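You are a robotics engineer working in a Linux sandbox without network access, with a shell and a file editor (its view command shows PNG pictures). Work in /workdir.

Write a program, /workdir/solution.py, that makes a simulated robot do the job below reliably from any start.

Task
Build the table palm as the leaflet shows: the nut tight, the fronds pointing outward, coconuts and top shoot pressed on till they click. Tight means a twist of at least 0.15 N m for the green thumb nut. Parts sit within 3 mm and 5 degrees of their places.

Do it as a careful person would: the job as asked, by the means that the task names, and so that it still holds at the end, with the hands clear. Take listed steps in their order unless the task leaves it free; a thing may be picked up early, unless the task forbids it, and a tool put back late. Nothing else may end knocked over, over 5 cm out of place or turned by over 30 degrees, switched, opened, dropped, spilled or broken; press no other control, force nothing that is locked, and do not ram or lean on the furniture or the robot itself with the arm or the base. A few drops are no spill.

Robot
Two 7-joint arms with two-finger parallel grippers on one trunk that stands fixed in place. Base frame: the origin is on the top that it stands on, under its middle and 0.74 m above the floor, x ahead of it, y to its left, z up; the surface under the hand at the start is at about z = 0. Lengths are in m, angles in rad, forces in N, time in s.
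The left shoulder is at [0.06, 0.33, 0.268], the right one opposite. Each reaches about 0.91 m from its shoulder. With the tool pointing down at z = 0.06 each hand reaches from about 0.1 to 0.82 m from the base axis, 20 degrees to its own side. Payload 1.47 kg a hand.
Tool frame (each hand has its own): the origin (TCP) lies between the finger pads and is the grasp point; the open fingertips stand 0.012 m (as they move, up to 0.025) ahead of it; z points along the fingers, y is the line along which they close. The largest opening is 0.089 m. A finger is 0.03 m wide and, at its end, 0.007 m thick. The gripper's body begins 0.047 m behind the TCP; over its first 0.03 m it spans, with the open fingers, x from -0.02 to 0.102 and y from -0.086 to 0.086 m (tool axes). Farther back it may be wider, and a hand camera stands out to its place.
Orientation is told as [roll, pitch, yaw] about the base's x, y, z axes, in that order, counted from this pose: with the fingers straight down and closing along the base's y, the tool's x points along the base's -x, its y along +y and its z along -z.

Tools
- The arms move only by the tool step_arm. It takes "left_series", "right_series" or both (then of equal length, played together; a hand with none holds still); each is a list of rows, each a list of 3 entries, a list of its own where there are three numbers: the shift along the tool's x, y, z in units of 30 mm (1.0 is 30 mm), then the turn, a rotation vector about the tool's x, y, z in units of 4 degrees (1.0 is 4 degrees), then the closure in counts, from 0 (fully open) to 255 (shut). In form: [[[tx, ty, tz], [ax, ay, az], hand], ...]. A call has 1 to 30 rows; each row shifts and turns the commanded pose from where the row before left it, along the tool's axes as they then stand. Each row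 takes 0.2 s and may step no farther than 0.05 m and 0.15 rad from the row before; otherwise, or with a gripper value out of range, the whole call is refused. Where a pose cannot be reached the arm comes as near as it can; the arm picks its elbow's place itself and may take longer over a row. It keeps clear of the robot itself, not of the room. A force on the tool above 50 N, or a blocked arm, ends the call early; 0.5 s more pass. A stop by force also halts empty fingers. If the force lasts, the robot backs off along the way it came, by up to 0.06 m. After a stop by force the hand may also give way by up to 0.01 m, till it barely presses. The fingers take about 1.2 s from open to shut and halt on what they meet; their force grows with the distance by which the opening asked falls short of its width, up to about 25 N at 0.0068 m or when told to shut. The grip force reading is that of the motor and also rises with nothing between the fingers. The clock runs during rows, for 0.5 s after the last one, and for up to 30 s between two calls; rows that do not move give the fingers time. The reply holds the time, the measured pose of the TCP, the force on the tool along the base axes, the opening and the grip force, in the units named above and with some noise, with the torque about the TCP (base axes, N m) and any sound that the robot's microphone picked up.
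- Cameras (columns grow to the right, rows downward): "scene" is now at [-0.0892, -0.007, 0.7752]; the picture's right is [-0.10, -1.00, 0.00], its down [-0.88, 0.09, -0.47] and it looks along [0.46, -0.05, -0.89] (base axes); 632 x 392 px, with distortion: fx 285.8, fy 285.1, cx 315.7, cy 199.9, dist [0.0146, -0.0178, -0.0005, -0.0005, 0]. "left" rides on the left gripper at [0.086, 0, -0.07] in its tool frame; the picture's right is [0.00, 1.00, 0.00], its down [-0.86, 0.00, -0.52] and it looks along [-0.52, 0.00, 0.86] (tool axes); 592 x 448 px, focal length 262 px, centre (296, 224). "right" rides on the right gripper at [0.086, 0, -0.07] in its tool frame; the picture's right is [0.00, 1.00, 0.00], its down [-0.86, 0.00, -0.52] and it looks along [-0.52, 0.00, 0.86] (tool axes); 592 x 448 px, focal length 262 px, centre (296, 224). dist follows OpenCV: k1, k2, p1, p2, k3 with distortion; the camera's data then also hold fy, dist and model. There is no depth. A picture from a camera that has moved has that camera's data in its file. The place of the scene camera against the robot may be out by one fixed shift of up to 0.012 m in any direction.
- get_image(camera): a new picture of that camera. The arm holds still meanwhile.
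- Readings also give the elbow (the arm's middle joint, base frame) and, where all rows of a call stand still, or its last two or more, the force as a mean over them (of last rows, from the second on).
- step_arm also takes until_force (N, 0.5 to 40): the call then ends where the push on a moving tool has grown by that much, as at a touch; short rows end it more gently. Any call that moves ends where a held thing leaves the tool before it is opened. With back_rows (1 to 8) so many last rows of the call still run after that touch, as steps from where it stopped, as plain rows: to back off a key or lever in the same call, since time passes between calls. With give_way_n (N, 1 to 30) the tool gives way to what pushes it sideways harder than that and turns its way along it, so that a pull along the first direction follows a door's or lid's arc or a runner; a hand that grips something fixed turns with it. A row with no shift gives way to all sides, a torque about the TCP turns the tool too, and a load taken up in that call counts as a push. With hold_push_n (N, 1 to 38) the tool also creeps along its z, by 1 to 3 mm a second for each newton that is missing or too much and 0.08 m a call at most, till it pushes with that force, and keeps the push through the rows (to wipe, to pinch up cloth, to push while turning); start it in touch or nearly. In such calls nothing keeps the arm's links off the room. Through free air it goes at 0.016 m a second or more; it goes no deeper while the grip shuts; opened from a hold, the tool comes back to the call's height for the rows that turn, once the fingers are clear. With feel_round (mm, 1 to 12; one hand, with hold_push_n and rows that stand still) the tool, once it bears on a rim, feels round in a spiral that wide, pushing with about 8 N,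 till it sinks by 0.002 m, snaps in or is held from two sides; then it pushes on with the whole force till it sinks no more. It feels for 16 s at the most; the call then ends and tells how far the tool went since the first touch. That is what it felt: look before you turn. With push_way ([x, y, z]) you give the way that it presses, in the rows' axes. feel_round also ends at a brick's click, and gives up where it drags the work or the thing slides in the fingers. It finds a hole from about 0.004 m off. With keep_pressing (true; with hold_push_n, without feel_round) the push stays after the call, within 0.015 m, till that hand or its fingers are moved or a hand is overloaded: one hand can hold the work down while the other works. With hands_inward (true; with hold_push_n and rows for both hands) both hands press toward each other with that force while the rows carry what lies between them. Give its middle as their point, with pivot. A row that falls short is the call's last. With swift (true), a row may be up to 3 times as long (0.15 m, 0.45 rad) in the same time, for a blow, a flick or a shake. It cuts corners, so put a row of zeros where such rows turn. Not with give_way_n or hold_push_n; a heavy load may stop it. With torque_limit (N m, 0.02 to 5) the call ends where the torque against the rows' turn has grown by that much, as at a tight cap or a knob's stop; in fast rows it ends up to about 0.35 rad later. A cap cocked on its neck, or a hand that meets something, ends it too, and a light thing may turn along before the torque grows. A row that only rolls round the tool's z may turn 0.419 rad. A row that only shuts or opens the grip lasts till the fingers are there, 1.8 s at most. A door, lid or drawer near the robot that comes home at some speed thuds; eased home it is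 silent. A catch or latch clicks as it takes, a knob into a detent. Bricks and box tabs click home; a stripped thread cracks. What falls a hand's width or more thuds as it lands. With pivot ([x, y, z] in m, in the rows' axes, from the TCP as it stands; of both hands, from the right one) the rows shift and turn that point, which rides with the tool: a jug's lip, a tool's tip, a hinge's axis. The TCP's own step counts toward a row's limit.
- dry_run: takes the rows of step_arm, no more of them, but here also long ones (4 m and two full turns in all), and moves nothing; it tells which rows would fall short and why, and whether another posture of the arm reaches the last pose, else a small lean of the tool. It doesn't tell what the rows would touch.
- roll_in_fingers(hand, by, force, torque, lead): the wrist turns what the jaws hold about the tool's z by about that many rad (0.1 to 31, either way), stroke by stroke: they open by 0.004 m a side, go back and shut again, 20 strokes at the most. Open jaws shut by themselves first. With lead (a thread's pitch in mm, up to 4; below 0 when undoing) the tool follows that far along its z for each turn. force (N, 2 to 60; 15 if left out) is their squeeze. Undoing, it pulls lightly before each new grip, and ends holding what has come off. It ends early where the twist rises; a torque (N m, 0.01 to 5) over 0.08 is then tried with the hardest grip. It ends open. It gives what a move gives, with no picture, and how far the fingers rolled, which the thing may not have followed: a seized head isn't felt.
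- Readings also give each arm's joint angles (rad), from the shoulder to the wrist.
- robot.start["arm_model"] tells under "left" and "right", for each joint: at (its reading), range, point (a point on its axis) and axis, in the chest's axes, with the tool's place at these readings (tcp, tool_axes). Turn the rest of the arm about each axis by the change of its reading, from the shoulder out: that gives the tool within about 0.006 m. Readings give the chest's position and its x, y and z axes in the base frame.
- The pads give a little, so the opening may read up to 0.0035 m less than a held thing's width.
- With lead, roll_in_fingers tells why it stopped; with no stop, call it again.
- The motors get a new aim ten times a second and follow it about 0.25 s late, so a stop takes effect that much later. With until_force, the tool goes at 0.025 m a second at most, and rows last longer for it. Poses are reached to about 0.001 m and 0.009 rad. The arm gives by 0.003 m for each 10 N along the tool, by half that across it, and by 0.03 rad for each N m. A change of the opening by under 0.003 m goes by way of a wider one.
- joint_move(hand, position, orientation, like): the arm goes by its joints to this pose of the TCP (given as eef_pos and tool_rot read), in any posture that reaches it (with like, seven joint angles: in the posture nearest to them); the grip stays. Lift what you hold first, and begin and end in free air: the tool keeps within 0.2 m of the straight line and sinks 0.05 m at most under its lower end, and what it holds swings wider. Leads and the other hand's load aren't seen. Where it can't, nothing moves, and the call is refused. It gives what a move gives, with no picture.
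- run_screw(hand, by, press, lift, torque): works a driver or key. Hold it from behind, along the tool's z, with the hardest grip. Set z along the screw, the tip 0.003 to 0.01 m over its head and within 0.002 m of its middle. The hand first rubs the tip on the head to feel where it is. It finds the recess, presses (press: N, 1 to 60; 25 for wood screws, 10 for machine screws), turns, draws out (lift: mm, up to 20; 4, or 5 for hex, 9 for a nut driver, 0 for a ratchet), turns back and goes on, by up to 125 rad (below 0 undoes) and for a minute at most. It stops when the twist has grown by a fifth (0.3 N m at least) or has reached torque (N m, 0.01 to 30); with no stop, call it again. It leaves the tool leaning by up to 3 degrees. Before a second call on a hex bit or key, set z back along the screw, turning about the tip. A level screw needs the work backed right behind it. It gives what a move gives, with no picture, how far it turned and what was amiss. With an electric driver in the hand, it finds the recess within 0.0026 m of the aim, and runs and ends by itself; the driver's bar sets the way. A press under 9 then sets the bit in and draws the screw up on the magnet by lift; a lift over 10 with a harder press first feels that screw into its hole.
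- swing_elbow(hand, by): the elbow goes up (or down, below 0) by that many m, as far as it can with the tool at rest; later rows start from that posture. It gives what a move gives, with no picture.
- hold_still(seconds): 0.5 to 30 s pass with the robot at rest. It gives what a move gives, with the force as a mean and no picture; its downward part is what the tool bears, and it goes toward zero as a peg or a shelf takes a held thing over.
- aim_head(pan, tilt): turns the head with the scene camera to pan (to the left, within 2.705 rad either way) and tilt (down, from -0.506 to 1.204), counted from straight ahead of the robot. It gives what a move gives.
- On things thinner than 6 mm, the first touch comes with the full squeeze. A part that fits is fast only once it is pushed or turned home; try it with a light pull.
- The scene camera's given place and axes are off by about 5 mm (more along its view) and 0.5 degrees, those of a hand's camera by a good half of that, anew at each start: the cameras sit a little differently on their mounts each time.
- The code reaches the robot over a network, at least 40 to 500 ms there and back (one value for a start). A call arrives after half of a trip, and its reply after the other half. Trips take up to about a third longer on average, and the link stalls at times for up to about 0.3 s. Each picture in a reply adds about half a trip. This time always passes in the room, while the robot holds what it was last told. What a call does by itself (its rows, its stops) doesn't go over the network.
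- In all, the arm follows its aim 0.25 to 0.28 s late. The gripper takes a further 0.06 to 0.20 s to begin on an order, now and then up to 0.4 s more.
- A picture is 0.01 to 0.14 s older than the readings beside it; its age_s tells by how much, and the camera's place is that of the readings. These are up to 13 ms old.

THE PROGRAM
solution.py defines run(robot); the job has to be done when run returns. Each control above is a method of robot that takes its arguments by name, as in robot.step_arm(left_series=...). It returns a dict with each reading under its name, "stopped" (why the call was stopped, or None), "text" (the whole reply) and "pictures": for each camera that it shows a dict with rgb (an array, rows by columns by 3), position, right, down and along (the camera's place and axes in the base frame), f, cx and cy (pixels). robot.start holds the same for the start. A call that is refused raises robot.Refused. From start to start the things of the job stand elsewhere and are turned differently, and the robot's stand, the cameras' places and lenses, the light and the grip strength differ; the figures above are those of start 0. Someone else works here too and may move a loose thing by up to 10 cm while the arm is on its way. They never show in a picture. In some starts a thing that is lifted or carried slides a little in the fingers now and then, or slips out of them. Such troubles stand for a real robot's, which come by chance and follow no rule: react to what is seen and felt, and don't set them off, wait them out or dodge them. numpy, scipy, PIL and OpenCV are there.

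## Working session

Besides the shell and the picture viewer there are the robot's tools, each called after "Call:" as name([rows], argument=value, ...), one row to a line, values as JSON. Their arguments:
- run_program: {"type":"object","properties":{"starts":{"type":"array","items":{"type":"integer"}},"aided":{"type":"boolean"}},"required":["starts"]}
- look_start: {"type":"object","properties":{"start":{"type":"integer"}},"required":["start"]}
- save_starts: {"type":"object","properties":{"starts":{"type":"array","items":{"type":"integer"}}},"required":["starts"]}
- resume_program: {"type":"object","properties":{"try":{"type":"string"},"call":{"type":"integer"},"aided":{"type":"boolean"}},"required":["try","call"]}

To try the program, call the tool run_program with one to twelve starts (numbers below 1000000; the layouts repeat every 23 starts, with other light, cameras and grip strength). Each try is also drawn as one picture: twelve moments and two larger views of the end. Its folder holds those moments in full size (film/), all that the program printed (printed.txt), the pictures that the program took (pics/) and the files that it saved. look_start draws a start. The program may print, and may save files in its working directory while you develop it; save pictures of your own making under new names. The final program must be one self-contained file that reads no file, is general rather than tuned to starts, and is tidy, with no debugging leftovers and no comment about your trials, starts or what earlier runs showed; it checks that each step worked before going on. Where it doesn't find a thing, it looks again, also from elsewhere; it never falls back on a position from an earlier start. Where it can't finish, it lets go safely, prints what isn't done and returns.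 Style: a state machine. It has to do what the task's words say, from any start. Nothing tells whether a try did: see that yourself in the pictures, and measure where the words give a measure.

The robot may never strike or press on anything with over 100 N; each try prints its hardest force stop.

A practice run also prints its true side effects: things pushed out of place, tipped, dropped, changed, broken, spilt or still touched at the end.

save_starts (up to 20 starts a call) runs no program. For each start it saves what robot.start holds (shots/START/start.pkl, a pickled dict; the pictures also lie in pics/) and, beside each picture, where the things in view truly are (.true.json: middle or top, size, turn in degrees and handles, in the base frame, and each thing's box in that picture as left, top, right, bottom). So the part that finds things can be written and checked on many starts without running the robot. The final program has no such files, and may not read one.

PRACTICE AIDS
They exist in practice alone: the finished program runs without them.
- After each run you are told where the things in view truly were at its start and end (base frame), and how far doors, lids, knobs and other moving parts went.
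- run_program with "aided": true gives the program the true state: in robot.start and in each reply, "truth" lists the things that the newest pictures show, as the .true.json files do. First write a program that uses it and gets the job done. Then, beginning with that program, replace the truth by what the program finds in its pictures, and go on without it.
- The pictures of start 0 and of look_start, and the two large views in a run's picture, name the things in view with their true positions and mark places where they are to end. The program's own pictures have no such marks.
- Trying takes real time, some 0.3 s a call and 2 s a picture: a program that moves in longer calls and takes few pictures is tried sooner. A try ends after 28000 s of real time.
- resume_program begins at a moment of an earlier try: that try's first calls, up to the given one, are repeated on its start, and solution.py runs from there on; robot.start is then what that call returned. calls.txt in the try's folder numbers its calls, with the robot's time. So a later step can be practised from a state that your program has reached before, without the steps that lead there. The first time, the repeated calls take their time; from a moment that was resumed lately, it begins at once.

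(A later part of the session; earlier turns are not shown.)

```bash
cd /workdir/dev; wc -l src/*; cat mk.sh; cat ed.py; cat src/m_job.py
```

```text
   123 src/a_geometry.py
   233 src/b_arm.py
   185 src/c_view.py
    72 src/d_hand.py
   199 src/e_fit.py
    62 src/f_parts.py
   146 src/g_terrain.py
   246 src/h_table.py
   150 src/i_find.py
   383 src/j_plan.py
    62 src/k_hold.py
    80 src/l_palm.py
   544 src/m_job.py
  2485 total
#!/bin/bash
# mk.sh: lib.py only; mk.sh dev [extra.py]: solution.py with the development aids; mk.sh final: the clean solution.py
cd /workdir/dev
cat src/*.py rec.py > lib.py
if [ "$1" = dev ]; then cat lib.py ${@:2} > ../solution.py; python3 -m py_compile ../solution.py; fi
if [ "$1" = final ]; then cat src/*.py | grep -v '#D$' > ../solution.py; python3 -m py_compile ../solution.py; fi
def sub(f,a,b):
    f='/workdir/dev/'+(f if f.endswith('.py') else __import__('glob').glob('/workdir/dev/src/'+f+'_*.py')[0][13:])
    s=open(f).read(); assert s.count(a)==1,(f,s.count(a),a); open(f,'w').write(s.replace(a,b))
def between(f,a,b,new):
    f='/workdir/dev/'+(f if f.endswith('.py') else __import__('glob').glob('/workdir/dev/src/'+f+'_*.py')[0][13:])
    s=open(f).read(); assert s.count(a)==1,(f,s.count(a),a); i=s.index(a); j=s.index(b,i) if b else len(s); open(f,'w').write(s[:i]+new+s[j:])


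# ---------------------------------------------------------------- the job

PATIENCE = 24
HOVER = 30 * MM
PECKS = sorted(((2.0 * MM * (x + y % 2 / 2), 1.5 * MM * y) for x in range(-2, 3) for y in range(-2, 3)),
               key=lambda peck: np.hypot(peck[0], 1.3 * peck[1]))[:19]


class Job:
    """The state machine: each state is a method that gives the next one."""

    def __init__(self, robot):
        self.robot = robot
        self.arms = [Arm(robot, side) for side in ("left", "right")]
        self.table = Table(self.arms)
        self.leads, self.clues, self.surveys = [], [], 0
        self.part, self.seats, self.views, self.step = None, [], [], None
        self.arm = self.hold = None
        self.most_built = self.fruitless = 0
        self.tight = self.inspected = False
        self.palm, self.troubles = "unsure", []

    def run(self):
        state = self.wake
        state = dev_restore(self) or state  #D
        while state:
            try:
                dev_state(self, state)  #D
                state = state()
            except Exception as trouble:
                dev_trouble(self, trouble)  #D
                self.troubles.append(f"{state.__name__}: {trouble}")
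                self.fruitless += 1
                state = self.recover if self.fruitless < PATIENCE + 6 else None
        self.report()

    def report(self):
        undone = {shape.name: count - len(self.table.those("built", shape)) for shape, count in KIT.items()}
        undone = [f"{count} {name} not built in" for name, count in undone.items() if count]
        undone += ["nut not tight"] * (not self.tight)
        print(f"Not done: {', '.join(undone)}. Troubles: {self.troubles[-3:]}" if undone else "The palm is built.")

    # ---- getting about

    def use(self, arm):
        """Makes this arm the working one and parks the other."""
        self.table.park(self.table.other(arm))
        self.arm = arm

    def travel(self, arm, goal):
        laden = self.hold and arm is self.arm
        load = carry(inverse(self.hold.pose), skin(self.part.shape.solids, 0.01)) if laden else None
        path = self.table.way_to(arm, goal, self.table.relief(), load)
        if path is None:
            raise Setback("no way there")
        if spoilt(arm.play(path, settle=2)):
            raise Setback("stopped on the way")

    def nearest_arm(self, place):
        return min(self.arms, key=lambda arm: abs(norm(place[:2] - arm.shoulder[:2]) - 0.42) - 0.1 * (arm is self.arm))

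    def pictures(self, target, radius, count, arm=None, apart=60 * DEG):
        """Close pictures of a thing from different sides, by the other arm if this one can't take them."""
        arm, views = arm or self.nearest_arm(target), []
        for hand in (arm, self.table.other(arm)):
            if len(views) < count:
                self.use(hand)
                looks = self.table.views_of(hand, target, radius, 0.11 + 0.6 * radius, apart)
                views += itertools.islice(looks, count - len(views))
        return views

    # ---- finding things

    def wake(self):
        """Raises both hands and learns how their cameras sit."""
        before = {arm: View(self.robot.start["pictures"][arm.side], arm) for arm in self.arms}
        play_together({arm: straight(arm.aim, frame([*arm.aim[:2, 3], SURVEY_HEIGHT], arm.aim[:3, :3]))
                       for arm in self.arms}, 2)
        for arm in self.arms:
            calibrate(arm, [before[arm], arm.look()])
        return self.survey

    def survey(self):
        """Scans the whole table for the parts that are lacking."""
        for arm in self.arms if self.surveys else ():
            self.table.park(arm)
        scans, unmapped = survey(self.arms, SURVEYS[self.surveys % len(SURVEYS)]), not self.table.parts
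        self.surveys += 1
        play_together({arm: arm.arc(arm.parking) for arm in self.arms})
        if unmapped:
            self.table.map_clutter(scans)
        self.leads += find_parts(scans, self.table.lacking(), self.table.parts, self.table.relief())
        self.follow_leads()
        if unmapped:
            self.table.map_clutter(scans)
        return self.choose

    def follow_leads(self):
        for part in best_of(self.leads, self.table.lacking(), self.table.parts):
            log("found", part.shape.name, round(part.score, 2), (part.middle * 1000).round(), "tilt %.0f" % (angle_between(part.pose[:3, 2], UP) / DEG))  #D
            self.leads.remove(part)
            self.table.admit(part)

    def seek(self):
        """Scans the table round the place where a part was last known to be."""
        place, lacking, scans, finds = self.clues.pop(), self.table.lacking(), [], []
        self.use(self.nearest_arm(place))
        for scan in itertools.islice(self.table.scans_of(self.arm, place), 3):
            scans.append(scan)
            finds = find_parts(scans, lacking, self.table.parts, self.table.relief())
            if sum(part.score > SURE for part in finds) >= sum(lacking.values()):
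                break
        self.leads += finds
        return self.choose

    def miss(self, part, place):
        """A part is not where it should be: either it has moved, or it never was one."""
        if part.confirmed or part.score > SURE:
            self.table.parts.remove(part)
            self.clues.append(place)
        else:
            part.state = "stranger"

    def locate_palm(self):
        """Measures where the palm stands and how its highest disc is turned."""
        top = keystone(self.table)
        target = carry(top.pose, (0, 0, ROD_TOP - 0.04)) if top.shape is BASE else top.middle
        views = self.pictures(target, 0.05, 4 if top.shape is BASE else 3, self.arm, 100 * DEG)
        if not views:
            raise Setback("no view of the palm")
        upright = shift(*top.pose[:2, 3], top.pose[2, 3] * (top.shape is not BASE)) @ turn(z=heading(top.pose[:, 0]))
        pose = refine(top.shape, upright, views, ON_TABLE, WIDE_REACH)
        dev_show("palm", views, Part(top.shape, pose)); log("palm %.2f" % merit(top.shape, pose, views), (difference(pose, top.pose) * np.repeat([1000, 1 / DEG], 3)).round(1))  #D
        if merit(top.shape, pose, views) < PRESENT:
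            return self.seek_palm
        if norm(pose[:2, 3] - top.pose[:2, 3]) > 1.5 * MM:
            move_palm(self.table, pose[:3, 3] - top.pose[:3, 3])
        top.pose, top.state, self.palm = pose, "built", "measured"
        return self.choose

    def seek_palm(self):
        """Looks from well above for a palm that is not where it stood."""
        top = keystone(self.table)
        self.use(self.nearest_arm(top.middle))
        self.table.rise(self.arm)
        views = list(itertools.islice(self.table.overviews_of(self.arm, np.r_[top.pose[:2, 3], 0.14]), 3))
        score, pose = max((search(top.shape, top.middle + way, views, 0.04, slice(1), top.pose[2, 3])
                           for way in grid((-0.07, 0, 0.07), (-0.07, 0, 0.07), (0,))), key=first)
        log("sought palm %.2f" % score, None if pose is None else (difference(pose, top.pose) * 1000).round(1))  #D
        self.palm = "unsure"
        if score > LIKELY:
            move_palm(self.table, pose[:3, 3] - top.pose[:3, 3])
            top.pose = shift(*pose[:2, 3], top.pose[2, 3]) @ turn(z=heading(pose[:, 0]))
        else:
            self.miss(top, top.middle)
        return self.choose

    # ---- deciding

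    def choose(self):
        """Picks the part that is next, or one that has to be moved out of the way first."""
        shape, self.step = shape_due(self.table), None
        built = len(self.table.those("built"))
        self.fruitless = 0 if built > self.most_built else self.fruitless + 1
        self.most_built = max(built, self.most_built)
        if built > DEV_LIMIT: return self.finish  #D
        if self.fruitless > PATIENCE or (shape is None and self.inspected):
            return self.finish
        if self.palm in ("unsure", "lost") and BASE not in self.table.lacking():
            return self.locate_palm if self.palm == "unsure" else self.seek_palm
        if shape in (SHOOT, None) and not self.inspected:
            return self.inspect
        if self.clues:
            return self.seek
        self.follow_leads()
        loose = self.table.those("loose", shape)
        if not loose:
            return self.survey
        if shape is BASE:
            return self.locate_palm
        seats = free_seats(self.table, shape)
        covered = [covered_by(self.table, seat) if shape is FROND else set() for seat in seats]
        options = []
        for part in loose:
            harmless = [seat for seat, parts in zip(seats, covered) if parts <= {part}]
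            step = harmless and Planner(self.table, part, harmless).first_step()
            if step:
                options.append((step.cost + 0.5 * (step.arm is not self.arm) - self.urgency(part, step), part, harmless, step))
        if options:
            _, self.part, self.seats, self.step = min(options, key=first)
        else:
            self.part, self.seats = self.stumbling_block(loose, seats, set().union(*covered))
        return self.locate

    def urgency(self, part, step):
        """Parts that lie near the palm or need several holds go first, while there is most room."""
        distance = norm(part.middle[:2] - self.table.those("built", BASE)[0].middle[:2])
        return 6 * max(1 - distance / 0.25, 0) + 5 * (step.length - 2)

    def stumbling_block(self, loose, seats, covered):
        """With no plan for any part that is due: the part to turn to instead, and its seats (none: move it away)."""
        for part in loose:
            if not part.confirmed:
                return part, seats
        neighbours = [other for other in self.table.those("loose") for part in loose
                      if 0 < norm(other.middle - part.middle) < other.shape.radius + part.shape.radius + 0.05]
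        for part in [*covered, *neighbours]:
            if Planner(self.table, part).first_step():
                return part, []
        return loose[self.fruitless % len(loose)], seats

    # ---- taking a part

    def locate(self):
        part = self.part
        self.views = self.pictures(part.middle, part.shape.radius, 2, self.step and self.step.arm)
        score, pose = sighted_near(part, self.views) if self.views else (0, None)
        log("locate %.2f survey %.2f" % (score, part.score))  #D
        dev_show("locate %.2f" % score, self.views, Part(part.shape, part.pose if pose is None else pose))  #D
        if score < (LIKELY if part.confirmed or part.score > SURE else 0.32):
            self.miss(part, part.middle)
            return self.choose
        part.pose, part.confirmed = settled(part.shape, pose, self.views), True
        return self.plan

    def plan(self):
        self.step = Planner(self.table, self.part, self.seats).first_step()
        if self.step is None:
            raise Setback(f"no way to take the {self.part.shape.name}")
        return self.take

    def take(self):
        part, step, arm = self.part, self.step, self.step.arm
        dev_step(self)  #D
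        righting = inverse(part.pose) @ step.pose
        self.use(arm)
        arm.set_gap(step.hold.opening)
        self.travel(arm, shift(*step.way_out) @ step.tool)
        if norm(step.way_out) > 1.3 * STAND_OFF:
            arm.glide(shift(*STAND_OFF * unit(step.way_out)) @ step.tool, 0.01, settle=2, until_force=5)
        view = arm.look()
        log("hover %.2f" % merit(part.shape, part.pose, [view])); before = part.pose  #D
        if merit(part.shape, part.pose, [view]) < PRESENT:
            dev_show("gone", [view], part)  #D
            arm.glide(shift(*step.way_out) @ step.tool)
            part.failures.append(step)
            return self.locate
        part.pose = settled(part.shape, part.pose, self.views + [view, view])
        dev_show("hover", [view], part); log("  refit", (difference(part.pose, before) * np.repeat([1000, 1 / DEG], 3)).round(1))  #D
        step.pose = part.pose @ righting
        self.grasp(step)
        part.state, self.hold = "held", step.hold
        watch_hold(part.shape, self.hold, arm.look())
        if spoilt(arm.move_by(step.way_out)):
            raise Setback("the part did not come up")
        return self.proceed

    def grasp(self, step):
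        """Closes in on the part and grips it; draws back if that fails."""
        arm, hold = step.arm, step.hold
        if arm.close_in(step.tool):
            arm.set_gap(SHUT)
            arm.play([arm.aim], settle=0)
            log("gap %.1f of %.1f" % (arm.gap * 1000, hold.width * 1000), (difference(arm.pose, step.tool) * 1000).round(1))  #D
            if hold.agrees_with(arm.gap):
                offset = carry(inverse(arm.pose) @ step.pose, hold.centre) - carry(inverse(hold.pose), hold.centre)
                hold.pose = hold.pose @ shift(*-offset * (1, 0, 1))
                return
            dev_show("bad grip", [arm.look()], Part(self.part.shape, step.pose))  #D
            arm.set_gap(hold.opening)
        arm.glide(shift(*step.way_out) @ step.tool, 0.01)
        raise Setback("the grip failed")

    def proceed(self):
        """Decides where the held part goes next."""
        self.step = None
        if self.fruitless > PATIENCE + 2:
            return self.lower
        self.use(self.arm)
        if self.hold.failures < 2 and self.fruitless <= PATIENCE and self.palm != "lost":
            self.step = Planner(self.table, self.part, self.seats).next_step(self.arm, self.hold)
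        self.step = self.step or Planner(self.table, self.part).put_down(self.arm, self.hold)
        if self.step is None:
            return self.lower
        dev_step(self)  #D
        return {"mount": self.bring, "put down": self.put_down, "hand over": self.hand_over}[self.step.kind]

    def look_at_hold(self):
        if not self.hold.agrees_with(self.arm.gap):
            raise Setback("the part has left the fingers")
        view = self.arm.look()
        watch_hold(self.part.shape, self.hold, view)
        self.part.pose = self.arm.pose @ inverse(self.hold.pose)
        return view

    def let_go(self, state, pose):
        """Opens the fingers and draws them up, off the part."""
        arm, width = self.arm, max(self.arm.gap, self.hold.width)
        arm.set_gap(min(width + NARROW, OPEN))
        self.part.state, self.part.pose, self.hold, self.inspected = state, pose, None, False
        arm.move_by(0.012 * way_up(arm.aim), 4 * MM, settle=0)
        arm.move_by(0.028 * way_up(arm.aim), settle=2)

    # ---- changing the hold

    def put_down(self):
        self.travel(self.arm, shift(z=0.025) @ self.step.tool)
        self.look_at_hold()
        if self.arm.close_in(shift(z=2 * MM) @ self.step.tool, 3):
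            self.arm.move_by(-5 * MM * UP, 1 * MM, until_force=2)
        if self.height() > 22 * MM:
            self.table.clutter[footprint(carry(self.step.pose, self.part.shape.corners))] = self.height()
            self.arm.move_by(0.02 * UP)
            raise Setback("something is in the way")
        self.let_go("loose", self.step.pose)
        return self.choose

    def lower(self):
        """With no plan for the held part: sets it down on whatever is under it."""
        self.arm.move_by(-self.arm.aim[2, 3] * UP, 5 * MM, until_force=3)
        self.let_go("loose", self.arm.pose @ inverse(self.hold.pose))
        return self.choose

    def hand_over(self):
        part, step, giver, taker = self.part, self.step, self.arm, self.step.arm
        self.travel(giver, step.pose @ self.hold.pose)
        self.look_at_hold()
        giver.close_in(step.pose @ self.hold.pose)
        taker.set_gap(step.hold.opening)
        in_the_way = [carry(giver.pose, solid) for solid in hand_solids(giver.gap)]
        try:
            self.travel(taker, step.tool @ shift(z=-FAR_OFF))
            views = [taker.look().without(in_the_way)]
            if spoilt(taker.glide(step.tool @ shift(z=-STAND_OFF), 0.01, settle=2, until_force=5)):
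                raise Setback("the hands can't meet")
            views.append(taker.look().without(in_the_way))
            expected = giver.pose @ inverse(self.hold.pose)
            step.pose = refine(part.shape, expected, views, (0.002,) * 3 + (0.04,) * 3, WIDE_REACH)
            dev_show("meet", views, Part(part.shape, step.pose)); log("meet %.2f" % merit(part.shape, step.pose, views), (difference(step.pose, expected) * np.repeat([1000, 1 / DEG], 3)).round(1))  #D
            self.grasp(step)
        except Setback:
            if norm(taker.aim[:3, 3] - step.tool[:3, 3]) < 0.7 * FAR_OFF:
                taker.glide(step.tool @ shift(z=-FAR_OFF))
            raise
        giver.set_gap(min(self.hold.width + WIDE, OPEN))
        self.arm, self.hold = taker, step.hold
        giver.move_by(-STAND_OFF * giver.aim[:3, 2])
        giver.move_by((STAND_OFF - FAR_OFF) * giver.aim[:3, 2], 0.03)
        self.use(taker)
        self.look_at_hold()
        return self.proceed

    # ---- building a part in

    def height(self):
        """How far the held part is over the place that it goes to."""
        return (self.arm.pose @ inverse(self.hold.pose))[2, 3] - self.step.pose[2, 3]

    def sink_to(self, height, step, force, **options):
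        reply = self.arm.move_by((height - self.height()) * UP, step, until_force=force, **options)
        log("  sunk", (difference(self.arm.pose @ inverse(self.hold.pose), self.step.pose) * 1000).round(1))  #D
        if not self.hold.agrees_with(self.arm.gap):
            raise Setback("the part has left the fingers")
        return reply

    def clicked(self):
        sounds = [word for word in self.arm.heard if word in ("snap", "click", "pop")]
        return bool(sounds) and sounds[-1] != "pop"

    def bring(self):
        """Carries the part over its seat."""
        entry = entry_height(self.part.shape, self.step.pose)
        self.travel(self.arm, shift(z=entry + HOVER) @ self.step.tool)
        self.watch_palm(self.look_at_hold().without(self.part.solids))
        self.arm.heard = []
        if not self.arm.close_in(shift(z=entry + 4 * MM) @ self.step.tool):
            return self.back_out
        return self.enter

    def watch_palm(self, view):
        """Checks that the palm stands where it did, and follows it if it has slid a little."""
        top = keystone(self.table)
        pose = refine(top.shape, top.pose, [view], ON_TABLE, WIDE_REACH)
        score, way = merit(top.shape, pose, [view]), pose[:3, 3] - top.pose[:3, 3]
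        log("target %.2f/%.2f" % (score, merit(top.shape, top.pose, [view])), (way * 1000).round(1)); dev_show("target", [view], Part(top.shape, pose))  #D
        if 0 < score < PRESENT and self.palm != "measured":
            self.palm, self.step = "lost", None
            raise Setback("the palm is not where it stood")
        if score > max(merit(top.shape, top.pose, [view]) + 0.2, 0.3) and norm(way) > 3 * MM:
            move_palm(self.table, way)
            self.seats, self.step.pose = shift(*way) @ np.array(self.seats), shift(*way) @ self.step.pose
        self.palm = "seen"

    def enter(self):
        """Gets the part onto the rod or into its hole; while it meets the rim, tries again a little aside."""
        shape, arm = self.part.shape, self.arm
        entry = entry_height(shape, self.step.pose)
        inside, depth = entry - (2 * MM if shape is NUT else min(5 * MM, entry / 2)), max(entry - 0.012, -3 * MM)
        log("over seat", (difference(arm.pose @ inverse(self.hold.pose), self.step.pose) * 1000).round(1))  #D
        aside, rim = turn(z=heading(arm.aim[:, 1]) - 90 * DEG), -np.inf
        for number, peck in enumerate(PECKS):
            if number:
                lifted = shift(z=max(rim, entry) + 3 * MM - self.height()) @ arm.aim
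                tool = shift(*carry(aside, (*peck, 0))) @ self.step.tool
                arm.play([lifted, lifted, frame([*tool[:2, 3], lifted[2, 3]], tool[:3, :3])], settle=1)
            self.sink_to(depth, 1.5 * MM, 4)
            rim = max(rim, self.height())
            if inside < self.height() and (not number or self.height() < rim - 1 * MM):
                self.sink_to(depth, 1.5 * MM, 9)
            if self.height() <= inside:
                log("entered at peck", number, np.round(np.array(peck) * 1000, 1))  #D
                self.palm = "unsure" if number > 2 else self.palm
                return self.screw if shape is NUT else self.seat
        self.palm = "unsure"
        return self.back_out

    def seat(self):
        """Slides the part down and pushes it home."""
        shape, felt = self.part.shape, self.clicked()
        for _ in range(3):
            if self.height() > 9 * MM:
                self.sink_to(6 * MM, 5 * MM, 12, settle=0)
        for force in (4, 10):
            if not felt or self.height() > 1.2 * MM or (shape in CLICKING and not self.clicked()):
                felt = self.sink_to(-(2 + 0.5 * force) * MM, 1 * MM, force)["stopped"] or self.clicked()
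        if not felt or self.height() > 3.5 * MM:
            return self.back_out
        self.let_go("built", self.step.pose @ DROOP if shape is FROND else self.step.pose)
        return self.check

    def back_out(self):
        entry = entry_height(self.part.shape, self.step.pose)
        self.arm.move_by((entry + HOVER - self.height()) * UP, 5 * MM)
        raise Setback("the part did not go in")

    def screw(self):
        """Runs the nut down in strokes with a light grip, then tightens it slowly with the hardest."""
        arm, width = self.arm, self.hold.width
        least, most = twist_range(self.table, arm)
        self.step.kind, turned, resisting = "screw", 0.0, False
        while turned < 80 and self.hold.agrees_with(arm.gap):
            twist = arm.twist
            angle = np.clip(twist - least, 0.3, 1.0 if resisting else 7.0)
            arm.move_by(-(LEAD * angle / (2 * np.pi) + 0.5 * MM) * UP, settle=0)
            reply = arm.roll(angle, 0.04 if resisting else 0.3, torque_limit=1.5 * TIGHT if resisting else 0.1)
            turned += max(twist - arm.twist, 1.0)
            log("  stroke %.2f turned %.1f height %.1f" % (angle, turned, self.height() * 1000))  #D
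            if resisting and (reply["stopped"] or abs(reply[arm.side + "_moment"][2]) > 1.2 * TIGHT):
                self.tight = True
                self.let_go("built", self.step.pose)
                return self.check
            resisting = bool(reply["stopped"]) or (turned > 50 and not resisting)
            level = max(arm.pose[2, 3], self.step.tool[2, 3])
            arm.set_gap(width + NARROW)
            start = min(max(arm.twist, least + 1.0), most) if resisting else most
            arm.roll(arm.twist - start, 0.41, settle=2)
            arm.aim = arm.pose
            arm.close_in(tool_pose((*self.step.pose[:2, 3], level), tool_angles(arm.aim)[0]))
            arm.set_gap(SHUT if resisting else width - 4 * MM)
        raise Setback("the nut does not get tight")

    # ---- checking

    def check(self):
        """Looks whether the part is in its seat."""
        part, clicked = self.part, self.clicked()
        if not in_place(part, sighting(part, [self.arm.look()])) and not self.verify(part):
            return self.choose
        if part.shape in (COLLAR, NUT):
            self.palm = "unsure"
        return self.press if part.shape in CLICKING and not clicked else self.choose

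    def verify(self, part):
        """Takes a good look at a part that should be built in; if it isn't, it is loose again."""
        views = self.pictures(part.middle, part.shape.radius, 3, self.arm)
        pose = sighting(part, views) if views else part.pose
        if in_place(part, pose):
            return True
        if pose is None:
            self.miss(part, part.middle)
        else:
            part.state, part.pose = "loose", pose
        self.palm, self.tight = "unsure", self.tight and part.shape is not NUT
        return False

    def press(self):
        """Presses a part that has not clicked with the shut fingertips."""
        arm, pose = pressing_pose(self.table, self.part)
        self.use(arm)
        arm.set_gap(SHUT)
        self.travel(arm, shift(z=0.02) @ pose)
        arm.heard = []
        arm.close_in(shift(z=4 * MM) @ pose)
        for force in (15, 30):
            if not self.clicked():
                arm.glide(shift(z=-(4 + 0.4 * force) * MM) @ pose, 1.5 * MM, until_force=force)
        arm.glide(shift(z=0.03) @ pose, 5 * MM, settle=2)
        if not self.clicked():
            self.part.state = "loose"
            raise Setback("no click")
        return self.choose

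    def inspect(self):
        """Looks the fronds and the top shoot over."""
        views = self.pictures(self.table.those("built", NUT)[0].middle + 0.02 * UP, 0.16, 3, self.arm, 110 * DEG)
        for part in self.table.those("built", FROND) + self.table.those("built", SHOOT):
            if views and not in_place(part, sighting(part, views)):
                self.verify(part)
        self.inspected = True
        return self.choose

    # ---- setbacks and the end

    def recover(self):
        """Goes on with the part if it is still held; otherwise looks for it."""
        part, step, self.step = self.part, self.step, None
        if step:
            part.failures.append(step)
        if not self.hold:
            return self.choose
        arm = self.arm
        arm.play([arm.aim] * 2, settle=0)
        kind, place = step and step.kind, arm.pose[:3, 3]
        if self.hold.agrees_with(arm.gap) and kind != "screw":
            self.hold.failures += 1
            return self.proceed
        if kind in ("mount", "screw") and norm(place[:2] - step.tool[:2, 3]) < 0.01:
            self.let_go("built", step.pose)
            return self.check
        self.let_go("loose", part.pose)
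        self.miss(part, place)
        return self.choose

    def finish(self):
        for arm in self.arms:
            self.table.park(arm)
        return None


def run(robot):
    robot = Recorder(robot)  #D
    Job(robot).run()
```

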